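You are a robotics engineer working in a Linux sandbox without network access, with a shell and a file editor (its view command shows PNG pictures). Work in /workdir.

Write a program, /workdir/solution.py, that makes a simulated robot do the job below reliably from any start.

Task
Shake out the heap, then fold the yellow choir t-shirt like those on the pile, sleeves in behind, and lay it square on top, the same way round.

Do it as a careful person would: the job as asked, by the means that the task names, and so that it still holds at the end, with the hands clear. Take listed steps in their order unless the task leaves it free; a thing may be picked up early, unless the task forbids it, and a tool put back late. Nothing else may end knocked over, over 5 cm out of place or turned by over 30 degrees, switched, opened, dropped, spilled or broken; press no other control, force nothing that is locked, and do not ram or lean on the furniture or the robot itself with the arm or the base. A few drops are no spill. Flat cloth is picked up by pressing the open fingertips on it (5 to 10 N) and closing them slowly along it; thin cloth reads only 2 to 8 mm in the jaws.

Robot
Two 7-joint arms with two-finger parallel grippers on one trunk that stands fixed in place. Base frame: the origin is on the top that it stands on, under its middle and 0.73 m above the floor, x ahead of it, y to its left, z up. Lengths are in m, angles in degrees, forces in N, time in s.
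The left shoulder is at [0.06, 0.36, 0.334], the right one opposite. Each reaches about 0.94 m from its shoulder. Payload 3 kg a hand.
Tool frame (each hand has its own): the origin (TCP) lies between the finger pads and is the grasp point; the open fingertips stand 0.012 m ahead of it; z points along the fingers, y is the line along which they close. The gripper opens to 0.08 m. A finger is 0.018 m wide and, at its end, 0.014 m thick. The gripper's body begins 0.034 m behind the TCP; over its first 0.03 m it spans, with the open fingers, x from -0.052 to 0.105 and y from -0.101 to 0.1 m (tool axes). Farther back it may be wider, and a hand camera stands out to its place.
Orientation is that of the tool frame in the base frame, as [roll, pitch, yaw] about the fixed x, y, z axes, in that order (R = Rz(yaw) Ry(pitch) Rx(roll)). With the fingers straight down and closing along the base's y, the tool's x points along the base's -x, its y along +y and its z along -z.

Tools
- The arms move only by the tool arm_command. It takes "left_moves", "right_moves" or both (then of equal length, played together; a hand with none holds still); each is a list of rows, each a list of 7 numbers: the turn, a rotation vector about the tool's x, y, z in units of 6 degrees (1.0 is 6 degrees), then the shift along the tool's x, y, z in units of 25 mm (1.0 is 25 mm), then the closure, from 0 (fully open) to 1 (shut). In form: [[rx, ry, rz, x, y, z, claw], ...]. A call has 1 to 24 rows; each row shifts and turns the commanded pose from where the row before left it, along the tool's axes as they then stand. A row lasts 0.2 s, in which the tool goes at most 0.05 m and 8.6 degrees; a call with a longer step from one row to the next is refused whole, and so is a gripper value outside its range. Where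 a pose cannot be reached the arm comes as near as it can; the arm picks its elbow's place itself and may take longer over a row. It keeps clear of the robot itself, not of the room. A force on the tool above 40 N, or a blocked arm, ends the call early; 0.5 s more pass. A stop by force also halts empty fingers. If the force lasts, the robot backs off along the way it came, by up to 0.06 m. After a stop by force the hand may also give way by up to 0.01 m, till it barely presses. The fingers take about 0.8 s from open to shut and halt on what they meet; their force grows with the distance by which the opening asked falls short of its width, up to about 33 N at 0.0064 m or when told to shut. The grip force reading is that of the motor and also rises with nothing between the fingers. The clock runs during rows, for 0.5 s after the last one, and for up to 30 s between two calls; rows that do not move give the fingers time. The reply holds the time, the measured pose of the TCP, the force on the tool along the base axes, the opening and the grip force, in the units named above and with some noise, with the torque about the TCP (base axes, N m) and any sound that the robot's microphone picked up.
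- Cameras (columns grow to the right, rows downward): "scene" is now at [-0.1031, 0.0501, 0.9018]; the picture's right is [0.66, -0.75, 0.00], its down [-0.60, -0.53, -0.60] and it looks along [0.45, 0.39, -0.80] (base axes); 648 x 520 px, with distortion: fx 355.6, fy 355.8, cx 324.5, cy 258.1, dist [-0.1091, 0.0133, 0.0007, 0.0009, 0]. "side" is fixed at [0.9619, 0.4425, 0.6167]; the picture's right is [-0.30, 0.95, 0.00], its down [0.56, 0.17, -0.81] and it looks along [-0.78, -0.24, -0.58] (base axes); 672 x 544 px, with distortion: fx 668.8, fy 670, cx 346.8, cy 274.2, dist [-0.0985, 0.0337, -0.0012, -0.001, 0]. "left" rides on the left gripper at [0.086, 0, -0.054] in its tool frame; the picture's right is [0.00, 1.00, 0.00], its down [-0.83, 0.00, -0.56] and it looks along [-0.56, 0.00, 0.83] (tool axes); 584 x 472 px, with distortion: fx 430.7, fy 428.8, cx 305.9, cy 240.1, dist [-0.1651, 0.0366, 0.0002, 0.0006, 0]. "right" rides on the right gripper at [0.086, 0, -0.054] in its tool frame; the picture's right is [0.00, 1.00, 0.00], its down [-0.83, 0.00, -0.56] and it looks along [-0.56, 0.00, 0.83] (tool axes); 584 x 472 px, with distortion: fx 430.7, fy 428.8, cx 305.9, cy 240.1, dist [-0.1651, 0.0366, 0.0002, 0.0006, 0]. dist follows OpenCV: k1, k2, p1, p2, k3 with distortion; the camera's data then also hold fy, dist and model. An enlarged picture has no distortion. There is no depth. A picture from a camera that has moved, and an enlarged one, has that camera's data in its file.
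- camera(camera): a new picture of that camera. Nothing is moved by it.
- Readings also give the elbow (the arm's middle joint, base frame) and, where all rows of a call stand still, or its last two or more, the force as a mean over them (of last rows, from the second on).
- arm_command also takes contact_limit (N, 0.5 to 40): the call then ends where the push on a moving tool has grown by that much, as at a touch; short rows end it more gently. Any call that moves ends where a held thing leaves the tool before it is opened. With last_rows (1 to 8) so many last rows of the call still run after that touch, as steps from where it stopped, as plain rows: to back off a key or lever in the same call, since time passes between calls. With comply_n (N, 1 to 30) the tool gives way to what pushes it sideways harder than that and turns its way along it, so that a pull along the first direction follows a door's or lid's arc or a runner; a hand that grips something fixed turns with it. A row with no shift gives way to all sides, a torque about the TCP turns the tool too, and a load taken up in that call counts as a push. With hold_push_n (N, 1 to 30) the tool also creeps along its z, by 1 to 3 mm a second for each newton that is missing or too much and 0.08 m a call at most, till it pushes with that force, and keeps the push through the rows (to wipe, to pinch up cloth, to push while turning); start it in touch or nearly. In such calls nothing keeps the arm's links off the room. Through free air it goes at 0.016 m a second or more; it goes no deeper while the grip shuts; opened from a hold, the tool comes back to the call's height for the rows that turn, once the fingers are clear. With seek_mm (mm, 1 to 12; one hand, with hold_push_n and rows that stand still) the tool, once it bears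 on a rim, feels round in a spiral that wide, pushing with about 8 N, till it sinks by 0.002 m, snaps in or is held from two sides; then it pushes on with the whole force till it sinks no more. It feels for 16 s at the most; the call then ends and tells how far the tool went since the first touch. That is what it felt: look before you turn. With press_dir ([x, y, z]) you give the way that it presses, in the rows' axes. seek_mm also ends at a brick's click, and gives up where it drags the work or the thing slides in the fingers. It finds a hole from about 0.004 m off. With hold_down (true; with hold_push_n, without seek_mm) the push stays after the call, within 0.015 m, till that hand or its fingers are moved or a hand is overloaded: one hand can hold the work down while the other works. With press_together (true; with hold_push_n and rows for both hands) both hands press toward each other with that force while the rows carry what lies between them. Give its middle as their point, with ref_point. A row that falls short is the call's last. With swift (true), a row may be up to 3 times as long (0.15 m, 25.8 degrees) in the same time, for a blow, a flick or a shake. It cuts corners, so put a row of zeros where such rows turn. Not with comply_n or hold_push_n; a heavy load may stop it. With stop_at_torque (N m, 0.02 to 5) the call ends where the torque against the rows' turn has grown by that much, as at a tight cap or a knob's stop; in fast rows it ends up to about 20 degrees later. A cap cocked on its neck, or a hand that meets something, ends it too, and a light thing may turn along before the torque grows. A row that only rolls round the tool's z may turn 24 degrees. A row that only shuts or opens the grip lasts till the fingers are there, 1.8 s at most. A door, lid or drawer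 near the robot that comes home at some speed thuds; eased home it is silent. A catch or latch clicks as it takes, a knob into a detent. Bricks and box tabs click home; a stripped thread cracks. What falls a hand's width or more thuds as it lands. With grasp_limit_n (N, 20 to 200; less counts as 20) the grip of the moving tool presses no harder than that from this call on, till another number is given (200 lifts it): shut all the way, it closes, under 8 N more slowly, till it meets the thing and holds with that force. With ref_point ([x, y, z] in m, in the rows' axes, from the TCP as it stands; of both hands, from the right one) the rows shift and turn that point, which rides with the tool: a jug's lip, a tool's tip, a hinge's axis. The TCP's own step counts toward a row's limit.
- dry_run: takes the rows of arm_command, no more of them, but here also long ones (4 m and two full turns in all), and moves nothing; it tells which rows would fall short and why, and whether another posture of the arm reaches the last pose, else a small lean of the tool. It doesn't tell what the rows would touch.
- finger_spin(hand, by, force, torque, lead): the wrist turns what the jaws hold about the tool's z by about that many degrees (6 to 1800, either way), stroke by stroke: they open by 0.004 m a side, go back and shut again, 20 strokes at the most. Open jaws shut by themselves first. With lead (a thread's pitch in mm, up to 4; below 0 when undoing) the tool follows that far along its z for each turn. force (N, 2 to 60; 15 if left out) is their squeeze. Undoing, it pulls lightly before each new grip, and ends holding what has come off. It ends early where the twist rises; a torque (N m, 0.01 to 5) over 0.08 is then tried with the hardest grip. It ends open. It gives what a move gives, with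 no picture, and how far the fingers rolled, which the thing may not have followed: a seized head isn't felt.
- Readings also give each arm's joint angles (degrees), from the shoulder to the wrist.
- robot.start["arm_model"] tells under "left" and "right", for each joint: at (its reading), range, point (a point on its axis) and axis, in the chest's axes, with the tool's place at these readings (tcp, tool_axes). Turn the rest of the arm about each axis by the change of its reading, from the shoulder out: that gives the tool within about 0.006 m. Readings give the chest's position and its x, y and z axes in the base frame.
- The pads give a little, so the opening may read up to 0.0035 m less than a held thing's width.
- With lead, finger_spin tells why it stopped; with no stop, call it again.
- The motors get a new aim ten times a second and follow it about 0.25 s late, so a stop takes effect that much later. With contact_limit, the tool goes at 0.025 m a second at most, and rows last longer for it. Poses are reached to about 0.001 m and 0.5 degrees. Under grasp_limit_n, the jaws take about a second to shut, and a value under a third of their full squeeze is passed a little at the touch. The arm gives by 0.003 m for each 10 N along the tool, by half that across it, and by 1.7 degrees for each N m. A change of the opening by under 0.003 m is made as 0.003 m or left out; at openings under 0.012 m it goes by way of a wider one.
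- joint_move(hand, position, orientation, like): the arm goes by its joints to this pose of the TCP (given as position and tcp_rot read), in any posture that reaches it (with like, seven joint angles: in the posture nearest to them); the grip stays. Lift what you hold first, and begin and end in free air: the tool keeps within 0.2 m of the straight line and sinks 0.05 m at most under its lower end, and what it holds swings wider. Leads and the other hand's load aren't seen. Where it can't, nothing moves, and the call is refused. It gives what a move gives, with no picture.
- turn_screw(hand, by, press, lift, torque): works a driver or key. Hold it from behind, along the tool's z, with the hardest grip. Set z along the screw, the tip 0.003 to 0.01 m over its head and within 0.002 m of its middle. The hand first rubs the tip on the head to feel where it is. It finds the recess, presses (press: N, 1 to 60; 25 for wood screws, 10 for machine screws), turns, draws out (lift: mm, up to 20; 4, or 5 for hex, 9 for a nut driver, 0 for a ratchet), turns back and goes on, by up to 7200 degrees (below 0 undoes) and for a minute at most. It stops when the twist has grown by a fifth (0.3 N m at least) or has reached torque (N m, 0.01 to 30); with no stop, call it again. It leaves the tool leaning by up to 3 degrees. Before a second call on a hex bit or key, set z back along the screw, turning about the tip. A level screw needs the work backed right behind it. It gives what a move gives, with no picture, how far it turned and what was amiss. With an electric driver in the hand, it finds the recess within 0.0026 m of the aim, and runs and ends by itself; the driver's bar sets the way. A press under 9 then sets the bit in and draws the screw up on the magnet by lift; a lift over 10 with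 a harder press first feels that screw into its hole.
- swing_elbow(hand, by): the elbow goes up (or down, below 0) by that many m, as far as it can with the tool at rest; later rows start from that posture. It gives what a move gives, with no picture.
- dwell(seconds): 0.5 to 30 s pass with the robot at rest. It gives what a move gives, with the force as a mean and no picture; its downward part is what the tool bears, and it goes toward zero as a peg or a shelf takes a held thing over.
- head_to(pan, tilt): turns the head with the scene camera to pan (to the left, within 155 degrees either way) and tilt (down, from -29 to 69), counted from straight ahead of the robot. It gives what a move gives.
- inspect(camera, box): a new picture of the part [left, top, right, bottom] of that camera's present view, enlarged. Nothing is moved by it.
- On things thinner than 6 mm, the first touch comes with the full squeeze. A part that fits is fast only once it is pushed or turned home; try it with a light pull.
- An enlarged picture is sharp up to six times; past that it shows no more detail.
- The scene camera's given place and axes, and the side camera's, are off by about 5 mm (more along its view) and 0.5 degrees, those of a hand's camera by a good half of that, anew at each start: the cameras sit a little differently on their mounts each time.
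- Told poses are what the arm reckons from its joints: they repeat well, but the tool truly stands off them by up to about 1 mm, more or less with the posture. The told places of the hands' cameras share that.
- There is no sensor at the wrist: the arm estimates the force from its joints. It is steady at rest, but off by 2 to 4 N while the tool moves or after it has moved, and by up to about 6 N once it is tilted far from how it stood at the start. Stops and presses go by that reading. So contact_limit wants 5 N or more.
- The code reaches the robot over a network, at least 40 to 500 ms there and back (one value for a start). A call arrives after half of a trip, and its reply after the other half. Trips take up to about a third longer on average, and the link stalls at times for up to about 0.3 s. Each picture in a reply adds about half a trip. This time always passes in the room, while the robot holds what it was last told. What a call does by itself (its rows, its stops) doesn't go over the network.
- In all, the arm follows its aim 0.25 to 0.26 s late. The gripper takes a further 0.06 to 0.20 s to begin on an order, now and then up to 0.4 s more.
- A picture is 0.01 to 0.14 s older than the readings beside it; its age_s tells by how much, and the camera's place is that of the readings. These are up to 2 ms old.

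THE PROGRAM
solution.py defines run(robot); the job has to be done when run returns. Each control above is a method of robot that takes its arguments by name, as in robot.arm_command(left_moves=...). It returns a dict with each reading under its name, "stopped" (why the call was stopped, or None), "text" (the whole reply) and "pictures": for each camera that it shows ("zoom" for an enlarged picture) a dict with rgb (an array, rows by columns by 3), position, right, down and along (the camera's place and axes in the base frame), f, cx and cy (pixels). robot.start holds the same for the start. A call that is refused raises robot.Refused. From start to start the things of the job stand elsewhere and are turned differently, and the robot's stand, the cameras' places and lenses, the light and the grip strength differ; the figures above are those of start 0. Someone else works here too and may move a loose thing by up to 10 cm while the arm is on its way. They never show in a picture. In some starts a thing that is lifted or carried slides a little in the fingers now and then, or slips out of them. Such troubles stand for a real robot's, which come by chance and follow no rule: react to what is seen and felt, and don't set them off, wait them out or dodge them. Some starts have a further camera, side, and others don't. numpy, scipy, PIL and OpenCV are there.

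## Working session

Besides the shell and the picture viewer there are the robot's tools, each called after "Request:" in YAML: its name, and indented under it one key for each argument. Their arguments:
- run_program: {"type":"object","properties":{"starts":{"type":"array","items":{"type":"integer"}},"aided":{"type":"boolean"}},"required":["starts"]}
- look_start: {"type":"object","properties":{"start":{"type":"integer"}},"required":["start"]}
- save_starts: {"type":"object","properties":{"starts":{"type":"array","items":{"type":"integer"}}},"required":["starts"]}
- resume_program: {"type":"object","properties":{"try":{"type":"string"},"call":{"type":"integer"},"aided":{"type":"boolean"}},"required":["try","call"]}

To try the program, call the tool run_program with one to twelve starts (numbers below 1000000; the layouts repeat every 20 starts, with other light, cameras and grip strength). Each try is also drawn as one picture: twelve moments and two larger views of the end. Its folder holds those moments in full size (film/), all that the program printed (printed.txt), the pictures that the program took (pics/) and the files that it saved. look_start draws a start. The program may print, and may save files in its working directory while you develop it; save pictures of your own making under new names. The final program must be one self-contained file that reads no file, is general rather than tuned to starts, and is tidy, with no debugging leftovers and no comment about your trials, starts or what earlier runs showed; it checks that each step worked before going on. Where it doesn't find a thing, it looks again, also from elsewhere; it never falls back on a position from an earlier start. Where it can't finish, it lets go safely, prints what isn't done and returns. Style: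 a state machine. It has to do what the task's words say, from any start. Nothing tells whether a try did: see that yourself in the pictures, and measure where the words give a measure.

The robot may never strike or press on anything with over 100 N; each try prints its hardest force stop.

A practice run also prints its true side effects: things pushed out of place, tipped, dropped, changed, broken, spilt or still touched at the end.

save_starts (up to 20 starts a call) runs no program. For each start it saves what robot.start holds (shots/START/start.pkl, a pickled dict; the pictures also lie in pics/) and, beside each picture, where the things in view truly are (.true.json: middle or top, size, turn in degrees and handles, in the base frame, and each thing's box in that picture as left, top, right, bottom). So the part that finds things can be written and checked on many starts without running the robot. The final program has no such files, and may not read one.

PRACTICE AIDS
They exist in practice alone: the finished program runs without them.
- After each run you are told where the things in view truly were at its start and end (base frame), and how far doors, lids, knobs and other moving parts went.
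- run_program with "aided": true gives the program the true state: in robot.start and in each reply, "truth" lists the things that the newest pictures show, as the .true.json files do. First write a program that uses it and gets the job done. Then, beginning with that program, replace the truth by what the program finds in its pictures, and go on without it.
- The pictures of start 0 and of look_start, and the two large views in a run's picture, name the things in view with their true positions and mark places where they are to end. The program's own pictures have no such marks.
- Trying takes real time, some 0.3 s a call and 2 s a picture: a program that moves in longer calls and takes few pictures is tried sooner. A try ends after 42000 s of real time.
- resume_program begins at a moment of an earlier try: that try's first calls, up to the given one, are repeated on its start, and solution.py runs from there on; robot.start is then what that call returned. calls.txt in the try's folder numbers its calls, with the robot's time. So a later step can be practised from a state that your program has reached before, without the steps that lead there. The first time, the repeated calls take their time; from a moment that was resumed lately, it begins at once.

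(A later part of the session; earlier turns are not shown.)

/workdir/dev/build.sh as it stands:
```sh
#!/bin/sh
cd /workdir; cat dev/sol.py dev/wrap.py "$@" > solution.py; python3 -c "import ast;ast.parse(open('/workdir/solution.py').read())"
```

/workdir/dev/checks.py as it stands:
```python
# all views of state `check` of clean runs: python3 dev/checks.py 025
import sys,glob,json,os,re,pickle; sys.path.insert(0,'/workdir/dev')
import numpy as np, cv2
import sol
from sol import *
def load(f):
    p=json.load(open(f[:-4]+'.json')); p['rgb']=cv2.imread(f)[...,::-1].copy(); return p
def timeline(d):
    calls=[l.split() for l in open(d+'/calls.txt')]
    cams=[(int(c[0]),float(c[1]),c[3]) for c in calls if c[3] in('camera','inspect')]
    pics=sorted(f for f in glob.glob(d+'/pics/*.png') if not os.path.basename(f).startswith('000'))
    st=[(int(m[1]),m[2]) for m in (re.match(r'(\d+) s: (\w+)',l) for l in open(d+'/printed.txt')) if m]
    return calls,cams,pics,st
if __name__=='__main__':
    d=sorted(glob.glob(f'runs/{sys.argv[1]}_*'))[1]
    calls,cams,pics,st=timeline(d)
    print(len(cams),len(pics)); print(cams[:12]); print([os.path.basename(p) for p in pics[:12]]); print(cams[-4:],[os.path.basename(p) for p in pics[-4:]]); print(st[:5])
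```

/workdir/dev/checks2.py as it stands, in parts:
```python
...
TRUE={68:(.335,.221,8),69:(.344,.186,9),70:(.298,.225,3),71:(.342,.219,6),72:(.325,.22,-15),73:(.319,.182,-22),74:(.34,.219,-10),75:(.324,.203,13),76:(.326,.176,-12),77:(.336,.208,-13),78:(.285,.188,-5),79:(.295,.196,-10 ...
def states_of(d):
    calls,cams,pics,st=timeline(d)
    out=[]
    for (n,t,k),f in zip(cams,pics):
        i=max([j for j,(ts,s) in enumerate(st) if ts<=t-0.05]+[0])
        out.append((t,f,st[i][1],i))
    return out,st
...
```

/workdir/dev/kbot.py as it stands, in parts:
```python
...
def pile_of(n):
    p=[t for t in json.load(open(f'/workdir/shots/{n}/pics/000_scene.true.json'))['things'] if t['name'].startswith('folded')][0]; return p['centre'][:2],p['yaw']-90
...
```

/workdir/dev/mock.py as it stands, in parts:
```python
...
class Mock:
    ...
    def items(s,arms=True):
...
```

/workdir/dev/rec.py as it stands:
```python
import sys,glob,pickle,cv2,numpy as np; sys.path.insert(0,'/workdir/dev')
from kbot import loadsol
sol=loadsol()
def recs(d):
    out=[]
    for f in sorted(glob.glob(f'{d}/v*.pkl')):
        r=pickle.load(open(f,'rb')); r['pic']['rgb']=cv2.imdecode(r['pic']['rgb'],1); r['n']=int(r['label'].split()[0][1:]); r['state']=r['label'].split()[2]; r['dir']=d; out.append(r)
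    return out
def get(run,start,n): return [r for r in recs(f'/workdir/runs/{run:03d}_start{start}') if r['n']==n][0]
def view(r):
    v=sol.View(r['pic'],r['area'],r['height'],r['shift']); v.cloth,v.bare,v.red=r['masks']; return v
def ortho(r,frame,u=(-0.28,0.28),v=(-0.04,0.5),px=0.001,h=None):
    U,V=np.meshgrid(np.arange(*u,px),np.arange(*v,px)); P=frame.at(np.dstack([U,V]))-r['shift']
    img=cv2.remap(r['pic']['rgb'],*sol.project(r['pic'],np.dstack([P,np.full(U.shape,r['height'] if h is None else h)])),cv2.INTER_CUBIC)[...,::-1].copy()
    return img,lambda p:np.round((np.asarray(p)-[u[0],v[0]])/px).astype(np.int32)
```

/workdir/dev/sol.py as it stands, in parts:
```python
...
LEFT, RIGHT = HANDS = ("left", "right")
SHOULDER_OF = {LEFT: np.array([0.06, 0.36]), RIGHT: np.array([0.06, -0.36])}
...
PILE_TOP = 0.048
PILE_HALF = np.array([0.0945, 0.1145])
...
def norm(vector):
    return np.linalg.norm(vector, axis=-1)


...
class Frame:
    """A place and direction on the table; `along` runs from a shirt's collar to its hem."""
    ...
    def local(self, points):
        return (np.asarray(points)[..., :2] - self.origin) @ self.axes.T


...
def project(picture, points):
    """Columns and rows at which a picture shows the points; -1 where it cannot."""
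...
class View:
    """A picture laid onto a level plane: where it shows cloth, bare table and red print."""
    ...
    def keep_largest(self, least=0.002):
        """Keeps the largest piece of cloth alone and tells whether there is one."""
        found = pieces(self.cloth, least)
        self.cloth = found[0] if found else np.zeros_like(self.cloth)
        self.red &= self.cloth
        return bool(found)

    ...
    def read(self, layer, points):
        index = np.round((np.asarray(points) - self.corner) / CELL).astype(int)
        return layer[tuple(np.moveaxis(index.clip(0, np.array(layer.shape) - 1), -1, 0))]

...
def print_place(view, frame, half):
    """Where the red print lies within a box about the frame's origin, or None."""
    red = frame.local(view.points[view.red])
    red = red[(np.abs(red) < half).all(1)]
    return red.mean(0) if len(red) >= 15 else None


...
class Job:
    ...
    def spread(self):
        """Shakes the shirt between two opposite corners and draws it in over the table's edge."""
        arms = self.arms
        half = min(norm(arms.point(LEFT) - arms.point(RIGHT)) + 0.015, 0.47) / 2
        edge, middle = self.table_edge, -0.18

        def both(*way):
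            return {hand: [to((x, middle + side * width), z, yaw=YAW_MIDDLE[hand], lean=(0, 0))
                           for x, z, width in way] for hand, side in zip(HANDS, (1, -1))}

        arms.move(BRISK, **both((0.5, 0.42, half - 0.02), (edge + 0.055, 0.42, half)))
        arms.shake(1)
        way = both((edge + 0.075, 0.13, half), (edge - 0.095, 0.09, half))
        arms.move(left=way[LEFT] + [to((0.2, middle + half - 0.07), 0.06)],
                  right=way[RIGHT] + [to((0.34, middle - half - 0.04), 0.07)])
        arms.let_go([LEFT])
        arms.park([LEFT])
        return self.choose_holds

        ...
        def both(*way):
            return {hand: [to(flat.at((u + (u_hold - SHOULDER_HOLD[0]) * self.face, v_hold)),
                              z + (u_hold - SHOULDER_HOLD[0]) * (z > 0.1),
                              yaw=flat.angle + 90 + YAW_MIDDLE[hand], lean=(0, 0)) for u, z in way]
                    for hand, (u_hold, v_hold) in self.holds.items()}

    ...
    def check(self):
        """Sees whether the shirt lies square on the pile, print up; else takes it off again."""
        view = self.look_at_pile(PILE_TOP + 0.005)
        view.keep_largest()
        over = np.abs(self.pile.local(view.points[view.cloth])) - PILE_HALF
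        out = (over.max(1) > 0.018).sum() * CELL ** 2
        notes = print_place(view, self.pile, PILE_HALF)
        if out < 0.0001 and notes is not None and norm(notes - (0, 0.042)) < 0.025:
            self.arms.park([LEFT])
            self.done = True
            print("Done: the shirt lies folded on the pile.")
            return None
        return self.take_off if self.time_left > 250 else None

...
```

View /workdir/dev/v.png

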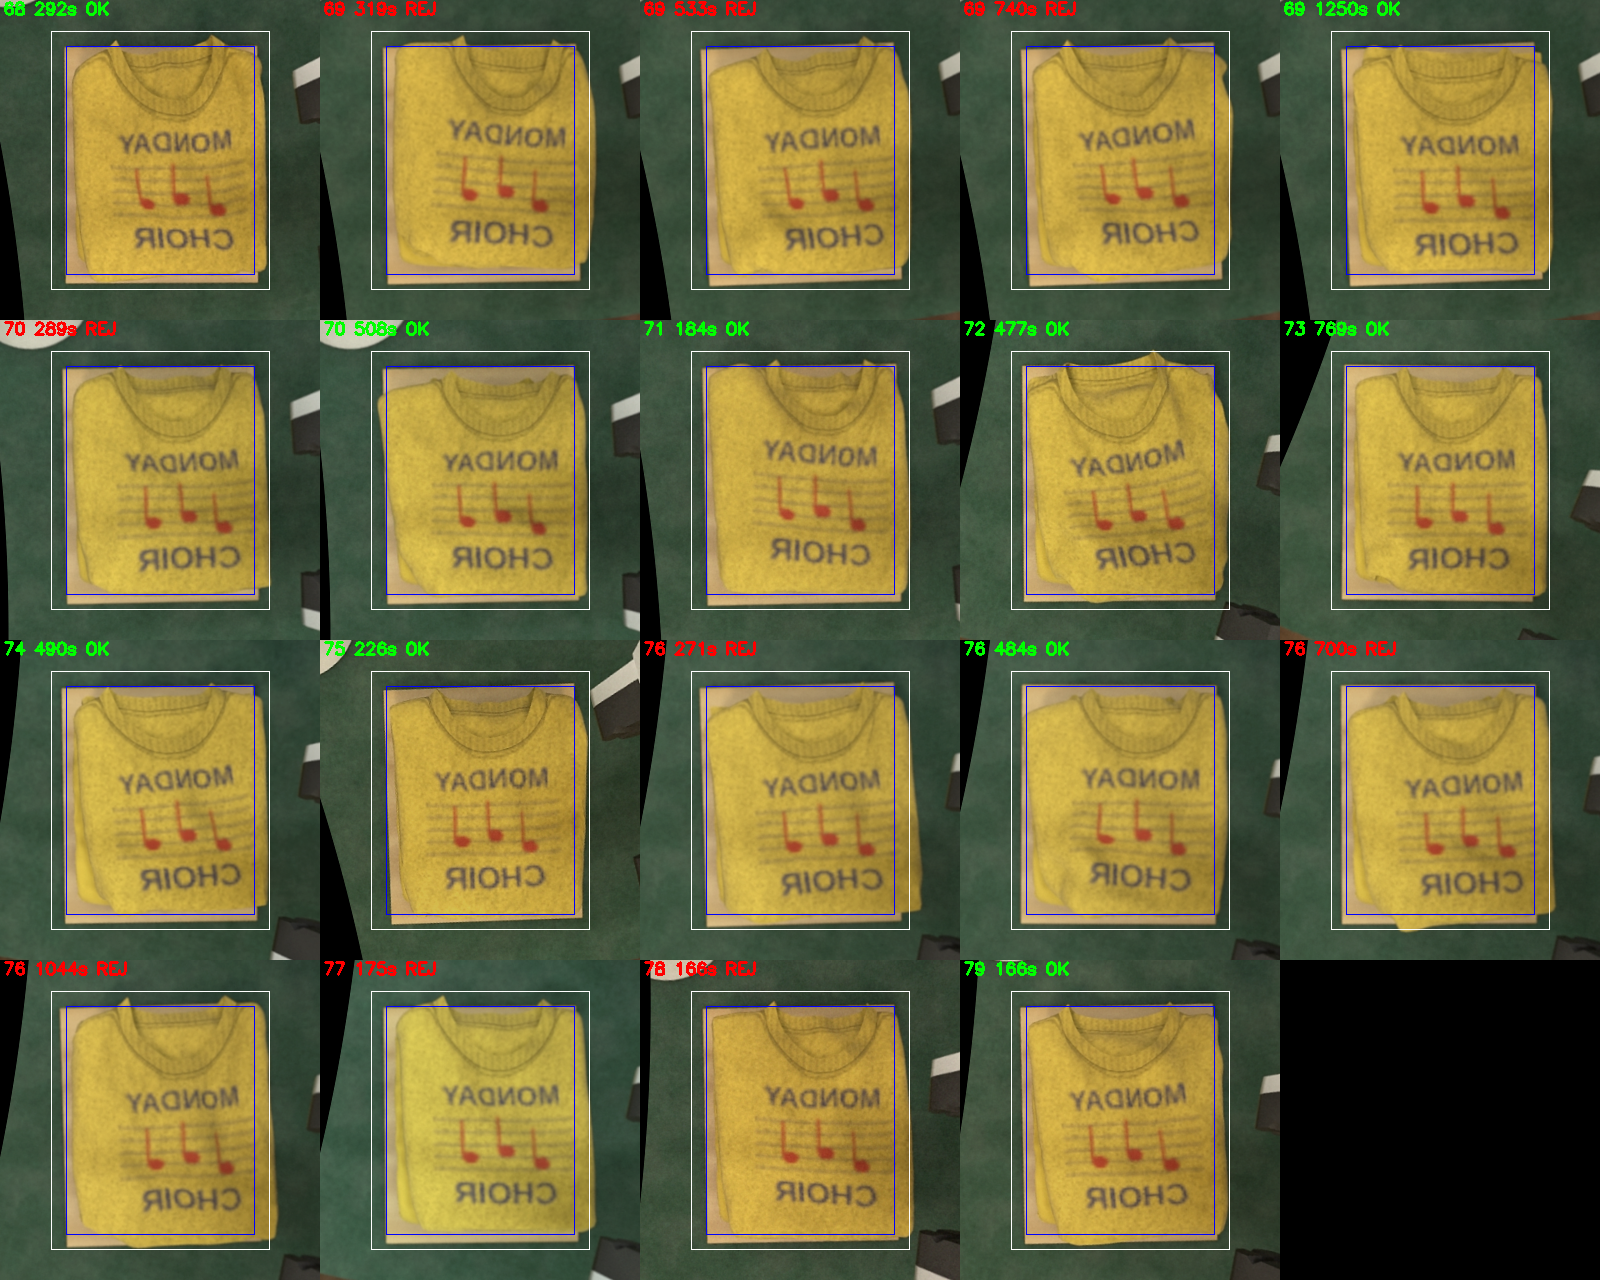

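```bash
cd /workdir && cat dev/pileview.py | head -30; diff <(sed -n '/def take_fold/,/def pat/p' dev/sol_022.py) <(sed -n '/def take_fold/,/def pat/p' dev/sol.py); python3 - <<'E'
import sys; sys.path.insert(0,'dev')
from checks2 import *
END={68:((0.348,0.211),(0.231,0.203)),69:((0.356,0.172),(0.254,0.157)),70:((0.311,0.216),(0.204,0.196)),71:((0.35,0.21),(0.242,0.186)),72:((0.329,0.205),(0.217,0.261)),73:((0.323,0.164),(0.223,0.206)),74:((0.345,0.202),(0.242,0.232)),75:((0.339,0.195),(0.231,0.171)),77:((0.339,0.19),(0.231,0.219)),78:((0.297,0.172),(0.18,0.175)),79:((0.305,0.182),(0.196,0.212))}
for n,(m,c) in END.items():
    f=Frame(TRUE[n][:2],TRUE[n][2]); print(n,'middle',np.round(1000*f.local(m)),'neck',np.round(1000*f.local(c)))
# print position on the pile's own shirt, in the same camera pose
for d in sorted(glob.glob('runs/025_*')):
    n=int(d.split('start')[1]); S,st=states_of(d)
    for t,f,s,i in S:
        if f.endswith('left.png') and s=='take_fold':
            pic=load(f)
            if pic['position'][2]<0.25: continue
            fr=Frame(TRUE[n][:2],TRUE[n][2]); v=View(pic,(fr.origin-0.26,fr.origin+0.26),PILE_TOP); v.keep_largest(); loc=fr.local(v.points[v.cloth])
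            print(n,'own print',np.round(1000*print_place(v,fr,PILE_HALF)),'extent',np.round(1000*np.r_[np.percentile(loc[:,0],[0.2,99.8]),np.percentile(loc[:,1],[0.1,99.9])]),'cam',np.round(fr.local(pic['position']),3),pic['position'][2]); break
E
cat shots/8/pics/000_scene.true.json | head -c 1500
```

```text
import sys; sys.path.insert(0,'/workdir/dev')
from rec import *
from vis import top,tile,save
from kbot import pile_of
ims=[];labs=[]
for d in [x for a in sys.argv[1:] for x in sorted(glob.glob(f'/workdir/runs/{a}_start*' if '_' not in a else '/workdir/runs/'+a.replace('_','_start')))]:
    n=int(d.split('start')[-1]); f=sol.Frame(*pile_of(n%20))
    for r in recs(d):
        if r['state']=='check':
            im,px=ortho(r,f,(-0.16,0.16),(-0.17,0.17),0.0007); im=np.ascontiguousarray(im[...,::-1])
            for m,c in ((0,(0,255,255)),(0.025,(255,0,0))): cv2.polylines(im,[px((sol.PILE_HALF+m)*[(1,1),(1,-1),(-1,-1),(-1,1)])],True,c,1)
            ims.append(im[:,::-1]); labs.append(f"{n} {r['label']}")
    for s in []:
        im=cv2.imread(s)[...,::-1]; ims.append(cv2.resize(im[60:400,300:620],None,fx=1.42,fy=1.42)); labs.append(f'{n} side')
save(tile(ims,4,labs))
8c8
<         if abs(length - FOLD_V) > 0.023 or max(view.seam(shirt, side) for side in (-1, 1)) > SEAM:
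---
>         if abs(length - FOLD_V) > 0.023 or not all(self.chest_clear(1.45 * SEAM)):
27,35c27,28
<         view = self.view
<         notes = print_place(view, self.shirt, (0.2, 0.35))
<         if notes is None:
<             raise Trouble("the print does not show")
<         chest, across = Frame(self.shirt.at(notes), 0), np.linspace(-0.1, 0.06, 9)
<         rim = [chest.local(view.edge(chest.at((u, 0.08)), chest.along, 0.04))[1] for u in across]
<         slope, fold = np.polyfit(across, rim, 1)
<         chest = Frame(chest.origin, -np.degrees(np.arctan(slope)))
<         cloth = chest.local(view.points[view.cloth])
---
>         chest, fold = self.square_to_edge(FOLD_V)
>         cloth = chest.local(self.view.points[self.view.cloth])
47c40
<                 share = np.interp(u, [-0.074, 0.087], [0, 1])
---
>                 share = np.interp(u, [-0.078, 0.083], [0, 1])
57,59c50,52
<         arms.move(**both((-0.138, 0.33)))
<         arms.move(SLOW, **both((-0.083, 0.23), (-0.018, 0.14), (0.032, 0.15), (0.09, 0.2)))
<         arms.move(SLOW, **both((0.057, 0.135), (-0.003, 0.088), (-0.075, 0.028), pull=0.007))
---
>         arms.move(**both((-0.142, 0.33)))
>         arms.move(SLOW, **both((-0.087, 0.23), (-0.022, 0.14), (0.028, 0.15), (0.086, 0.2)))
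>         arms.move(SLOW, **both((0.053, 0.135), (-0.007, 0.088), (-0.079, 0.028), pull=0.007))
61c54
<         arms.move(**both((-0.089, 0.1), pull=0.007))
---
>         arms.move(**both((-0.093, 0.1), pull=0.007))
68 middle [-12.  11.] neck [  -3. -105.]
69 middle [-16.  10.] neck [-15. -93.]
70 middle [-10.  13.] neck [-24. -95.]
71 middle [-10.   7.] neck [ -22. -103.]
72 middle [-13.   8.] neck [  12. -115.]
73 middle [-15.  10.] neck [-14. -98.]
74 middle [-16.   8.] neck [ -4. -99.]
75 middle [-11.  13.] neck [-10. -98.]
77 middle [-17.   7.] neck [ -13. -105.]
78 middle [-15.  13.] neck [ -22. -103.]
79 middle [-12.  12.] neck [  -1. -100.]
68 own print [ 2. 40.] extent [ -89.   84. -101.  109.] cam [-0.001  0.037] 0.3892
69 own print [-0. 39.] extent [-249.   82. -101.  117.] cam [-0.002  0.03 ] 0.3884
70 own print [ 4. 39.] extent [ -86.   86. -101.  108.] cam [-0.002  0.035] 0.3897
71 own print [ 6. 38.] extent [ -85.   89. -103.  107.] cam [0.009 0.022] 0.3893
72 own print [ 4. 34.] extent [-246.   85. -106.  170.] cam [0.004 0.017] 0.3891
73 own print [ 3. 41.] extent [-232.   85.  -98.  206.] cam [0.012 0.029] 0.3886
74 own print [ 3. 37.] extent [-257.   84. -102.  163.] cam [-0.     0.033] 0.3887
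75 own print [ 4. 37.] extent [-259.   85. -102.  124.] cam [-0.008  0.038] 0.3887
76 own print [ 4. 40.] extent [-245.   86. -101.  183.] cam [0.003 0.036] 0.389
77 own print [ 1. 36.] extent [-250.   82. -104.  170.] cam [0.003 0.037] 0.3894
78 own print [ 4. 37.] extent [-233.   86. -102.  203.] cam [0.01 0.03] 0.389
79 own print [ 6. 41.] extent [-237.   87.  -99.  217.] cam [0.01 0.04] 0.389
{"time_s": 0.0, "things": [{"name": "yellow choir t-shirt", "centre": [0.42, 0.464, 0.033], "corners": [[0.326, 0.482, 0.018], [0.493, 0.365, 0.005], [0.52, 0.415, 0.001], [0.392, 0.576, 0.006]], "top_z": 0.115, "own_corners": [[0.485, 0.467, 0.002], [0.429, 0.469, 0.001], [0.392, 0.562, 0.001], [0.477, 0.387, 0.006]], "lies_open": 0.2, "neck": [0.338, 0.47, 0.002], "box": [295, 279, 366, 322]}, {"name": "folded choir t-shirt", "centre": [0.335, 0.221, 0.037], "size": [0.189, 0.229, 0.021], "yaw": 98.0, "tilt": 0, "foot_top_z": [0.027, 0.048], "box": [333, 320, 415, 402]}, {"name": "folded choir t-shirt", "centre": [0.332, 0.214, 0.016], "size": [0.189, 0.229, 0.021], "yaw": 97.0, "tilt": 0, "foot_top_z": [0.004, 0.028], "box": [334, 348, 416, 403]}, {"name": "shirt board", "centre": [0.336, 0.22, 0.003], "size": [0.22, 0.27, 0.006], "yaw": 98.0, "tilt": 0, "foot_top_z": [0.0, 0.006], "box": [319, 315, 427, 425]}]}
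```

```bash
cd /workdir && python3 - <<'E'
import sys; sys.path.insert(0,'dev')
from checks2 import *
from kbot import pile_of
for tag in ('020','022','025'):
  R=[]
  for d in sorted(glob.glob(f'runs/{tag}_*')):
    if 'Done' not in open(d+'/printed.txt').read(): continue
    n=int(d.split('start')[1]); fr=Frame(*pile_of(n%20))
    f=sorted(glob.glob(d+'/pics/*left.png'))[-1]; pic=load(f)
    v=View(pic,(fr.origin-0.2,fr.origin+0.2),0.062); v.keep_largest(); loc=fr.local(v.points[v.cloth])
    v2=View(pic,(fr.origin-0.2,fr.origin+0.2),0.068)
    R.append(np.r_[print_place(v2,fr,PILE_HALF),loc[:,0].min(),loc[:,0].max(),loc[:,1].min(),loc[:,1].max()]*1000)
  R=np.array(R); print(tag,len(R),'print u,v; umin,umax,vmin,vmax: mean',R.mean(0).round(),'sd',R.std(0).round(),'min',R.min(0).round(),'max',R.max(0).round())
E
awk '$2>376 && $2<418' runs/025_start73/calls.txt | tr '\n' ';'; grep -il stop runs/025_start73/* 2>/dev/null; ls runs/025_start73 runs/025_start73/film
```

```text
020 4 print u,v; umin,umax,vmin,vmax: mean [ -12.   33.  -96.   89. -115.  114.] sd [5. 8. 6. 2. 5. 4.] min [ -19.   26. -104.   86. -121.  110.] max [  -6.   46.  -89.   92. -107.  120.]
022 9 print u,v; umin,umax,vmin,vmax: mean [ -10.   33.  -99.   93. -109.  121.] sd [6. 4. 4. 6. 5. 5.] min [ -21.   28. -106.   84. -119.  113.] max [  -3.   42.  -93.  102. -103.  131.]
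025 11 print u,v; umin,umax,vmin,vmax: mean [ -18.   34. -106.   86. -112.  115.] sd [5. 4. 3. 5. 6. 5.] min [ -25.   28. -113.   80. -124.  108.] max [ -10.   41. -102.   96. -103.  126.]
210 377.1 s arm_command;211 379.3 s joint_move;212 381.0 s joint_move;213 381.2 s inspect;214 382.5 s arm_command;215 384.5 s arm_command;216 384.8 s camera;217 386.4 s arm_command;218 387.4 s arm_command;219 388.4 s arm_command;220 389.9 s arm_command;221 391.1 s arm_command;222 392.3 s arm_command;223 393.6 s arm_command;224 394.6 s arm_command;225 395.6 s arm_command;226 396.5 s arm_command;227 399.4 s arm_command;228 401.1 s arm_command;229 402.4 s arm_command;230 403.4 s arm_command;231 404.3 s arm_command;232 405.4 s arm_command;233 407.1 s arm_command;234 408.7 s arm_command;235 409.9 s arm_command;236 411.8 s arm_command;237 416.1 s joint_move;238 416.4 s inspect;239 417.6 s arm_command;runs/025_start73/solution.py
runs/025_start73:
calls.txt
film
film.png
pics
printed.txt
solution.py

runs/025_start73/film:
00_0s.png
01_34s.png
02_72s.png
03_107s.png
04_145s.png
05_202s.png
06_273s.png
07_379s.png
08_510s.png
09_576s.png
10_675s.png
11_772s.png
```

```bash
cd /workdir && python3 - <<'E'
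import sys; sys.path.insert(0,'dev')
from checks2 import *
S,st=states_of('runs/025_start73')
T=[]
for t,f,s,i in S:
    if 375<t<428 or 505<t<534:
        p=load(f); print(t,os.path.basename(f),s,p['position'])
        im=p['rgb'][...,::-1].copy(); im=cv2.convertScaleAbs(im,alpha=220/np.percentile(im.max(2),97)); im=cv2.resize(im,(530,424)); cv2.putText(im,f'{t} {s}',(4,18),0,0.6,(255,255,255),2); T.append(im)
while len(T)%3: T.append(np.zeros_like(T[0]))
cv2.imwrite('dev/v.png',np.vstack([np.hstack(T[i:i+3]) for i in range(0,len(T),3)]))
E
```

```text
381.2 248_zoom.png take_hem [-0.0869, 0.0, 0.8985]
384.8 251_right.png take_hem [0.2619, -0.4015, 0.1818]
416.4 274_zoom.png take_hem [-0.0869, -0.0001, 0.8985]
420.0 277_right.png take_hem [0.2604, -0.4, 0.1822]
506.4 325_zoom.png halve [-0.0869, -0.0001, 0.8985]
511.7 329_left.png halve [0.5979, -0.1287, 0.1355]
512.1 330_right.png halve [0.179, -0.2414, 0.2013]
533.7 342_zoom.png take_heap [-0.0869, -0.0001, 0.8985]
```

View /workdir/dev/v.png

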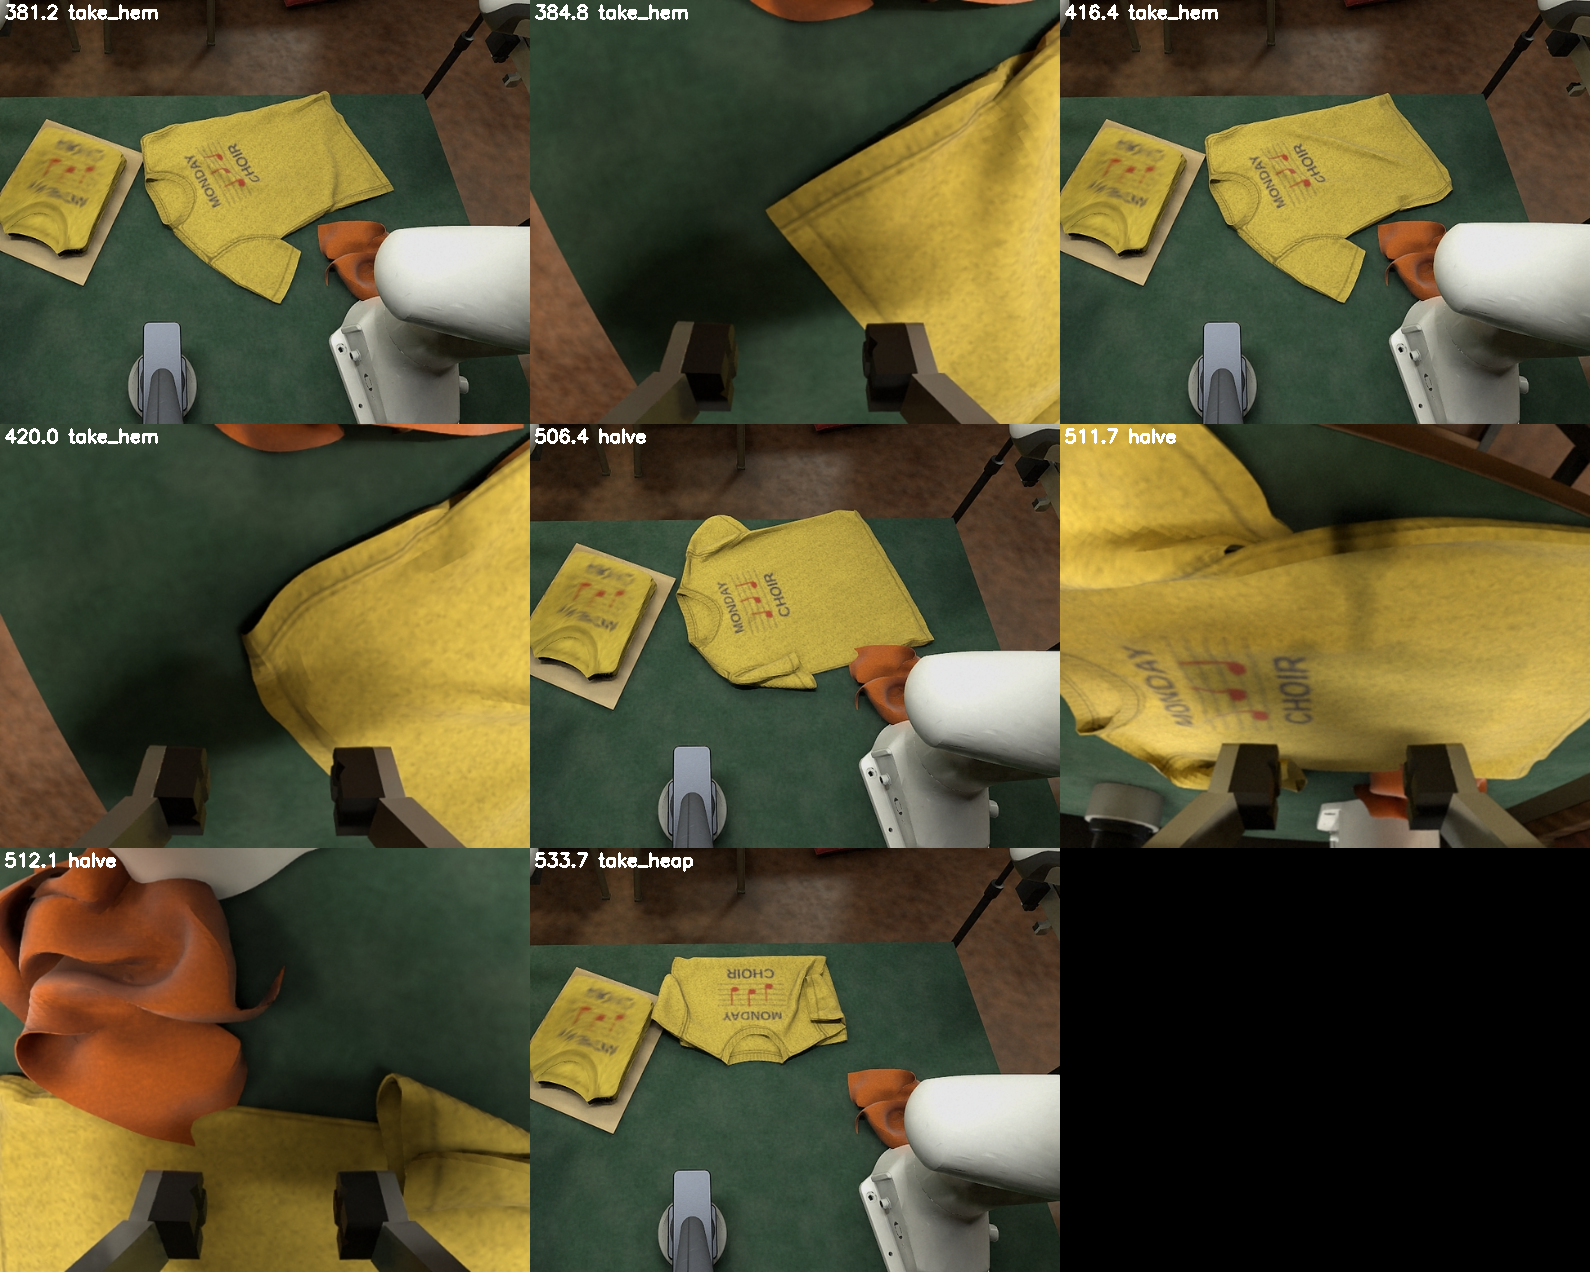

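```bash
cd /workdir && sh dev/build.sh && timeout 280 python3 dev/keval.py "range(20)" S > /tmp/k_old.txt 2>&1; python3 - <<'E'
s=open('dev/sol.py').read()
for a,b in [("[-0.078, 0.083]","[-0.067, 0.094]"),
 ("both((-0.142, 0.33))","both((-0.131, 0.33))"),
 ("both((-0.087, 0.23), (-0.022, 0.14), (0.028, 0.15), (0.086, 0.2))","both((-0.076, 0.23), (-0.011, 0.14), (0.039, 0.15), (0.097, 0.2))"),
 ("both((0.053, 0.135), (-0.007, 0.088), (-0.079, 0.028), pull=0.007)","both((0.064, 0.135), (0.004, 0.088), (-0.068, 0.028), pull=0.007)"),
 ("both((-0.093, 0.1), pull=0.007)","both((-0.082, 0.1), pull=0.007)"),
 ("norm(notes - (0, 0.042)) < 0.025","norm(notes - (0, 0.038)) < 0.025")]:
    assert s.count(a)==1,a
    s=s.replace(a,b)
open('dev/sol.py','w').write(s)
E
sh dev/build.sh && timeout 280 python3 dev/keval.py "range(20)" S > /tmp/k_new.txt 2>&1; cut -c1-170 /tmp/k_old.txt | tail -22; echo; cut -c1-170 /tmp/k_new.txt | tail -22; awk 'length>100 {print FILENAME": "FNR": "length}' dev/sol.py
```

```text
20 Sinward   meet  149@5 (6,1) own   88@1  wall   81@6  shelf  207@5  err    0@16 rate   12@5  l3   11@5  r3  -19@5  q4  169@0  jm 0
20 Spark1    meet  127@5 (8,1) own   88@0  wall  112@0  shelf  209@12 err    0@5  rate   18@5  l3   11@5  r3  -16@5  q4  171@0  jm 40
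20 Sfirst    meet   49@5 (8,1) own   87@12 wall   18@5  shelf  194@7  err    0@16 rate   14@15 l3   30@18 r3  -22@5  q4  165@0  jm 0
20 Spark1b   meet  156@5 (6,5) own  193@0  wall  133@18 shelf  209@12 err    0@5  rate   11@0  l3   19@18 r3  -20@5  q4  138@0  jm 40
20 Ssideb    meet  159@5 (6,5) own  193@0  wall  148@0  shelf  209@12 err    0@11 rate   14@16 l3    6@5  r3    0@18 q4  150@7  jm 20
20 Soutb     meet    7@5 (8,1) own  118@1  wall   30@1  shelf  216@14 err    0@16 rate   13@15 l3   26@1  r3  -13@5  q4  163@0  jm 0
20 Spark1c   meet  152@5 (6,5) own  193@0  wall  133@18 shelf  209@12 err    0@11 rate   11@11 l3   12@1  r3   -3@5  q4  136@0  jm 40
20 Sside     meet  173@5 (6,5) own  193@0  wall  148@0  shelf  209@12 err    0@9  rate   15@7  l3   -7@5  r3    0@18 q4  147@5  jm 20
20 Soutward  meet    8@5 (8,1) own   86@14 wall   25@1  shelf  212@14 err    0@5  rate   15@0  l3   23@8  r3  -20@5  q4  168@5  jm 0
20 Spark2    meet  159@5 (6,5) own  193@0  wall  133@18 shelf  209@12 err    0@5  rate   11@5  l3    8@1  r3   -9@5  q4  140@5  jm 40
20 Sside2    meet  166@5 (6,5) own  193@0  wall  148@0  shelf  209@12 err    0@9  rate   17@5  l3    6@5  r3    0@4  q4  150@11 jm 20
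20 Sout2     meet    8@5 (8,1) own   73@14 wall   22@1  shelf  205@14 err    0@13 rate   15@0  l3   27@1  r3  -25@5  q4  169@0  jm 0
20 Spark3    meet  162@5 (6,5) own  193@0  wall  133@18 shelf  209@12 err    0@16 rate   12@9  l3   13@1  r3  -14@5  q4  144@9  jm 40

20 Sinward   meet  149@5 (6,1) own   88@1  wall   81@6  shelf  207@5  err    0@16 rate   12@5  l3   11@5  r3  -19@5  q4  169@0  jm 0
20 Spark1    meet  127@5 (8,1) own   88@0  wall  112@0  shelf  209@12 err    0@5  rate   18@5  l3   11@5  r3  -16@5  q4  171@0  jm 40
20 Sfirst    meet   49@5 (8,1) own   87@12 wall   18@5  shelf  194@7  err    0@16 rate   14@15 l3   30@18 r3  -22@5  q4  165@0  jm 0
20 Spark1b   meet  156@5 (6,5) own  193@0  wall  133@18 shelf  209@12 err    0@5  rate   11@0  l3   19@18 r3  -20@5  q4  138@0  jm 40
20 Ssideb    meet  159@5 (6,5) own  193@0  wall  148@0  shelf  209@12 err    0@11 rate   14@16 l3    6@5  r3    0@18 q4  150@7  jm 20
20 Soutb     meet    7@5 (8,1) own  118@1  wall   30@1  shelf  216@14 err    0@16 rate   13@15 l3   26@1  r3  -13@5  q4  163@0  jm 0
20 Spark1c   meet  152@5 (6,5) own  193@0  wall  133@18 shelf  209@12 err    0@11 rate   11@11 l3   12@1  r3   -3@5  q4  136@0  jm 40
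20 Sside     meet  173@5 (6,5) own  193@0  wall  148@0  shelf  209@12 err    0@9  rate   15@7  l3   -7@5  r3    0@18 q4  147@5  jm 20
20 Soutward  meet    8@5 (8,1) own   86@14 wall   25@1  shelf  212@14 err    0@5  rate   15@0  l3   23@8  r3  -20@5  q4  168@5  jm 0
20 Spark2    meet  159@5 (6,5) own  193@0  wall  133@18 shelf  209@12 err    0@5  rate   11@5  l3    8@1  r3   -9@5  q4  140@5  jm 40
20 Sside2    meet  166@5 (6,5) own  193@0  wall  148@0  shelf  209@12 err    0@9  rate   17@5  l3    6@5  r3    0@4  q4  150@11 jm 20
20 Sout2     meet    8@5 (8,1) own   73@14 wall   22@1  shelf  205@14 err    0@13 rate   15@0  l3   27@1  r3  -25@5  q4  169@0  jm 0
20 Spark3    meet  162@5 (6,5) own  193@0  wall  133@18 shelf  209@12 err    0@16 rate   12@9  l3   13@1  r3  -14@5  q4  144@9  jm 40
dev/sol.py: 6: 101
dev/sol.py: 234: 102
dev/sol.py: 279: 101
dev/sol.py: 557: 101
dev/sol.py: 641: 104
dev/sol.py: 663: 101
dev/sol.py: 792: 101
dev/sol.py: 897: 101
dev/sol.py: 909: 102
dev/sol.py: 1041: 104
dev/sol.py: 1051: 102
dev/sol.py: 1080: 101
dev/sol.py: 1199: 101
```

```bash
cd /workdir && grep -n "'F'\|'P'\|'H'" dev/keval.py | cut -c1-220; timeout 250 python3 dev/keval.py "range(20)" F,P > /tmp/k_new.txt 2>&1; cat dev/sol_025.py dev/wrap.py > solution.py; timeout 250 python3 dev/keval.py "range(20)" F,P > /tmp/k_old.txt 2>&1; sh dev/build.sh; cut -c1-170 /tmp/k_old.txt | tail -12; echo; cut -c1-170 /tmp/k_new.txt | tail -12
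```

```text
26:        step(name,job.halve); step('P'+name,arms.park)
The above exception was the direct cause of the following exception:

Traceback (most recent call last):
  File "/workdir/dev/keval.py", line 33, in <module>
    with Pool(2) as p: R=p.map(one,N)
                         ~~~~~^^^^^^^
AttributeError: 'FakeView' object has no attribute 'read'

The above exception was the direct cause of the following exception:

Traceback (most recent call last):
  File "/workdir/dev/keval.py", line 33, in <module>
    with Pool(2) as p: R=p.map(one,N)
                         ~~~~~^^^^^^^
AttributeError: 'FakeView' object has no attribute 'read'
```

```bash
cd /workdir && sed -n 1,32p dev/keval.py | cut -c1-330; grep -n "class FakeView" -A14 dev/*.py | cut -c1-220 | head -24
```

```text
from kbot import *
from multiprocessing import Pool
class FakeView:
    height=0.003; area=0.1; points=np.zeros((1,2)); cloth=np.array([True])
    def edge(self,p,o,span=0): return p
    def seam(self,*a): return 0
def one(n):
    sol=loadsol(); b=KBot(n); job=sol.Job(b); arms=job.arms; job.pile=sol.Frame(*pile_of(n)); job.table_edge=0.545; job.view=FakeView(); R={}
    arms.shake=lambda n:None; job.aimed=lambda p:p; job.close_up=lambda *a:None; job.look=lambda *a:True; job.seen=lambda *a,**k:1; job.fit_halved=lambda:0.232; sol.find_pile=lambda *a:(job.pile,1)
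    def step(name,f):
        if PICK and not any(name.startswith(k) for k in PICK): return
        f(); R[name]=b.report()
    arms.park(); b.report(); flat=job.flat_frame(); sl=job.flat_frame(True); job.view.tip=lambda o,near=None,r=0:(near+0.013*o,0)
    for name,o,ang,up in (('A',(0.41,-0.03),-120,False),('A2',(0.36,-0.02),-100,False),('Aup',(0.37,-0.02),-111,True),('Aflat',flat.origin,-80,True),('Aflip',flat.origin,-74,False),('AC',(0.52,-0.28),164,True),('Afar',(0.46,-0.05),-132,False),('Anear',(0.28,-0.03),-64,True)):
        job.shirt=sol.Frame(o,ang); job.print_up=up; step(name+'t',job.take_shoulders); step(name+'l',job.lay_by_shoulders); step(name+'p',arms.park)
    for h,hand in ((0.235,'a'),(0.18,'b')):
        arms.holding=set(); arms.park(); arms.transfer('left',sol.to((0.42,-0.06),0.018,yaw=-60)); arms.transfer('right',sol.to((0.41,-0.06-2*h+0.015),0.12,yaw=90)); b.report(); step('Bspread'+hand,job.spread)
    job.view.tip=lambda o,near=None,r=0:(near+0.013*o,0); arms.holding=set(); arms.park(); b.report()
    job.holds={'left':sol.SHOULDER_HOLD,'right':sol.HEM_HOLD}; job.print_up=False; job.lays=0
    step('Sinward',job.lay_by_side); step('Spark1',arms.park); job.print_up=True; step('Sfirst',job.lay_by_side); step('Spark1b',arms.park); job.lays=1; job.shirt=sol.Frame(flat.at((-0.045,0)),-80); step('Ssideb',job.take_side); step('Soutb',job.lay_by_side); step('Spark1c',arms.park); job.shirt=sol.Frame(flat.at((0.028,0)),flat
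    step('Sside',job.take_side); step('Soutward',job.lay_by_side); step('Spark2',arms.park)
    job.shirt=sl; step('Sside2',job.take_side); step('Sout2',job.lay_by_side); step('Spark3',arms.park)
    for name,f,d,a in (('Hsl',sl,(0,0),0),('Hslin',sl,(-0.03,0),0),('Hsllow',sl,(0,0.03),0),('Hslt',sl,(0.0,0),-6),('Hslt2',sl,(-0.02,0),8),('Hflat',flat,(0,0),0),('Hflat3',flat,(0,0),4),('Hflatin',flat,(-0.03,0),4),('Hflatlow',flat,(0,0.035),0)):
        job.shirt=sol.Frame(f.at(d),f.angle+a)
        if not job.has_room(): name+='X'
        step(name,job.halve); step('P'+name,arms.park)
    job.shirt=sl
    step('Fhalve',job.halve); step('Ffold',job.take_fold); step('Fstack',job.stack); step('Fpat',job.pat); step('Fpark3',lambda:(job.look_at_pile(0),arms.park()))
    return n,R
PICK=sys.argv[2].split(',') if len(sys.argv)>2 else None
if __name__=='__main__':
    N=eval(sys.argv[1]) if len(sys.argv)>1 else range(20)
dev/keval.py:3:class FakeView:
dev/keval.py-4-    height=0.003; area=0.1; points=np.zeros((1,2)); cloth=np.array([True])
dev/keval.py-5-    def edge(self,p,o,span=0): return p
dev/keval.py-6-    def seam(self,*a): return 0
dev/keval.py-7-def one(n):
dev/keval.py-8-    sol=loadsol(); b=KBot(n); job=sol.Job(b); arms=job.arms; job.pile=sol.Frame(*pile_of(n)); job.table_edge=0.545; job.view=FakeView(); R={}
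dev/keval.py-9-    arms.shake=lambda n:None; job.aimed=lambda p:p; job.close_up=lambda *a:None; job.look=lambda *a:True; job.seen=lambda *a,**k:1; job.fit_halved=lambda:0.232; sol.find_pile=lambda *a:(job.pile,1)
dev/keval.py-10-    def step(name,f):
dev/keval.py-11-        if PICK and not any(name.startswith(k) for k in PICK): return
dev/keval.py-12-        f(); R[name]=b.report()
dev/keval.py-13-    arms.park(); b.report(); flat=job.flat_frame(); sl=job.flat_frame(True); job.view.tip=lambda o,near=None,r=0:(near+0.013*o,0)
dev/keval.py-14-    for name,o,ang,up in (('A',(0.41,-0.03),-120,False),('A2',(0.36,-0.02),-100,False),('Aup',(0.37,-0.02),-111,True),('Aflat',flat.origin,-80,True),('Aflip',flat.origin,-74,False),('AC',(0.52,-0.28),164,
dev/keval.py-15-        job.shirt=sol.Frame(o,ang); job.print_up=up; step(name+'t',job.take_shoulders); step(name+'l',job.lay_by_shoulders); step(name+'p',arms.park)
dev/keval.py-16-    for h,hand in ((0.235,'a'),(0.18,'b')):
dev/keval.py-17-        arms.holding=set(); arms.park(); arms.transfer('left',sol.to((0.42,-0.06),0.018,yaw=-60)); arms.transfer('right',sol.to((0.41,-0.06-2*h+0.015),0.12,yaw=90)); b.report(); step('Bspread'+hand,job.sp
--
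dev/keval2.py:3:class FakeView:
dev/keval2.py-4-    height=0.003; area=0.1; points=np.zeros((1,2)); cloth=np.array([True])
dev/keval2.py-5-    def edge(self,p,o,span=0): return p
dev/keval2.py-6-    def seam(self,*a): return 0
dev/keval2.py-7-def one(n):
dev/keval2.py-8-    sol=loadsol(); b=KBot(n); job=sol.Job(b); arms=job.arms; job.pile=sol.Frame(*pile_of(n)); job.table_edge=0.545; job.view=FakeView(); R={}
dev/keval2.py-9-    arms.shake=lambda n:None; job.aimed=lambda p:p; job.close_up=lambda *a:None; job.look=lambda *a:True; job.seen=lambda *a,**k:1; job.fit_halved=lambda:0.232; sol.find_pile=lambda *a:(job.pile,1)
dev/keval2.py-10-    def step(name,f):
```

```bash
cd /workdir && sed -i 's/job.fit_halved=lambda:0.232;/job.fit_halved=lambda:0.232; job.chest_clear=lambda s:[1,1];/' dev/keval.py; timeout 250 python3 dev/keval.py "range(20)" F > /tmp/k_new.txt 2>&1; cat dev/sol_025.py dev/wrap.py > solution.py; timeout 250 python3 dev/keval.py "range(20)" F > /tmp/k_old.txt 2>&1; sh dev/build.sh; cut -c1-170 /tmp/k_old.txt | tail -12; echo; cut -c1-170 /tmp/k_new.txt | tail -12
```

```text
20 Fhalve    meet   14@5 (5,6) own   79@5  wall   75@5  shelf  123@6  err    0@18 rate   27@10 l3  -11@11 r3  -34@6  q4  168@5  jm 20
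20 Ffold     meet    9@5 (5,6) own  102@5  wall   95@0  shelf  186@5  err    0@16 rate   28@5  l3   25@6  r3  -40@6  q4  172@5  jm 66
20 Fstack    meet   15@5 (5,6) own  102@5  wall   52@5  shelf  128@5  err    0@1  rate   25@10 l3   27@5  r3   59@13 q4  173@5  jm 0
20 Fpat      meet   39@13(8,9) own  117@10 wall  133@18 shelf  209@12 err    0@11 rate   15@10 l3  -21@6  r3    0@0  q4  168@10 jm 40
20 Fpark3    meet  302@5 (5,1) own  117@10 wall  133@18 shelf  929@3  err    0@0  rate    0@0  l3    0@0  r3    0@0  q4    0@0  jm 40

20 Fhalve    meet   14@5 (5,6) own   79@5  wall   75@5  shelf  123@6  err    0@18 rate   27@10 l3  -11@11 r3  -34@6  q4  168@5  jm 20
20 Ffold     meet    9@5 (5,6) own  102@5  wall   95@0  shelf  186@5  err    0@16 rate   28@5  l3   25@6  r3  -40@6  q4  172@5  jm 66
20 Fstack    meet   15@5 (5,6) own  102@5  wall   52@5  shelf  128@5  err    0@1  rate   25@10 l3   27@5  r3   59@13 q4  173@5  jm 0
20 Fpat      meet   39@13(8,9) own  117@10 wall  133@18 shelf  209@12 err    0@11 rate   15@10 l3  -21@6  r3    0@0  q4  168@10 jm 40
20 Fpark3    meet  302@5 (5,1) own  117@10 wall  133@18 shelf  929@3  err    0@0  rate    0@0  l3    0@0  r3    0@0  q4    0@0  jm 40
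```

```bash
cd /workdir && grep -n "def loadsol" -A3 dev/kbot.py | cut -c1-200; cat > dev/hems.py <<'E'
from checks2 import *
T=[]
for n in sys.argv[2:]:
    d=f'runs/{sys.argv[1]}_start{n}'; calls,cams,pics,st=timeline(d); seq=list(zip(cams,pics))
    for i,(ts,s) in enumerate(st):
        if s!='assess' or st[i-1][1]!='choose_holds': continue
        k=[j for j,(c,f) in enumerate(seq) if c[1]>ts+0.6 and f.endswith('zoom.png')][0]
        pic=load(seq[k][1]); nxt=st[i+1][1]+('>hem' if st[i+1][1]=='take_shoulders' and st[i+2][1]=='take_hem' else '')
        g=np.mgrid[0.62:0.1:-0.002,0.1:-0.56:-0.002]; pts=np.dstack([g[0],g[1],0*g[0]+0.003])
        im=cv2.remap(pic['rgb'],*project(pic,pts),cv2.INTER_LINEAR)[...,::-1].copy(); im=cv2.convertScaleAbs(im,alpha=210/np.percentile(im.max(2),95))
        if 'hem' in nxt:
            p=load(seq[k+1][1]); c=np.array(p['position']); R=[np.array(p[a]) for a in('right','down','along')]
            x=-0.83*R[1]-0.56*R[2]; z=-0.56*R[1]+0.83*R[2]; tcp=c-0.086*x+0.054*z
            cv2.circle(im,(int((0.1-tcp[1])/0.002),int((0.62-tcp[0])/0.002)),6,(255,0,0),2); nxt+=' %.2f'%norm(tcp[:2]-SHOULDER_OF[RIGHT])
        cv2.putText(im,f'{n} {ts} {nxt}',(3,14),0,0.5,(255,255,255),2); T.append(im[:260,:330])
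while len(T)%6: T.append(np.zeros_like(T[0]))
cv2.imwrite('dev/v.png',np.vstack([np.hstack(T[i:i+6]) for i in range(0,len(T),6)]))
E
python3 dev/hems.py 025 68 72 73 74 76
```

```text
38:def loadsol(path='/workdir/dev/sol.py'):
39-    sp=importlib.util.spec_from_file_location('sol',path); sol=importlib.util.module_from_spec(sp); sp.loader.exec_module(sol); return sol
40-def pile_of(n):
41-    p=[t for t in json.load(open(f'/workdir/shots/{n}/pics/000_scene.true.json'))['things'] if t['name'].startswith('folded')][0]; return p['centre'][:2],p['yaw']-90
```

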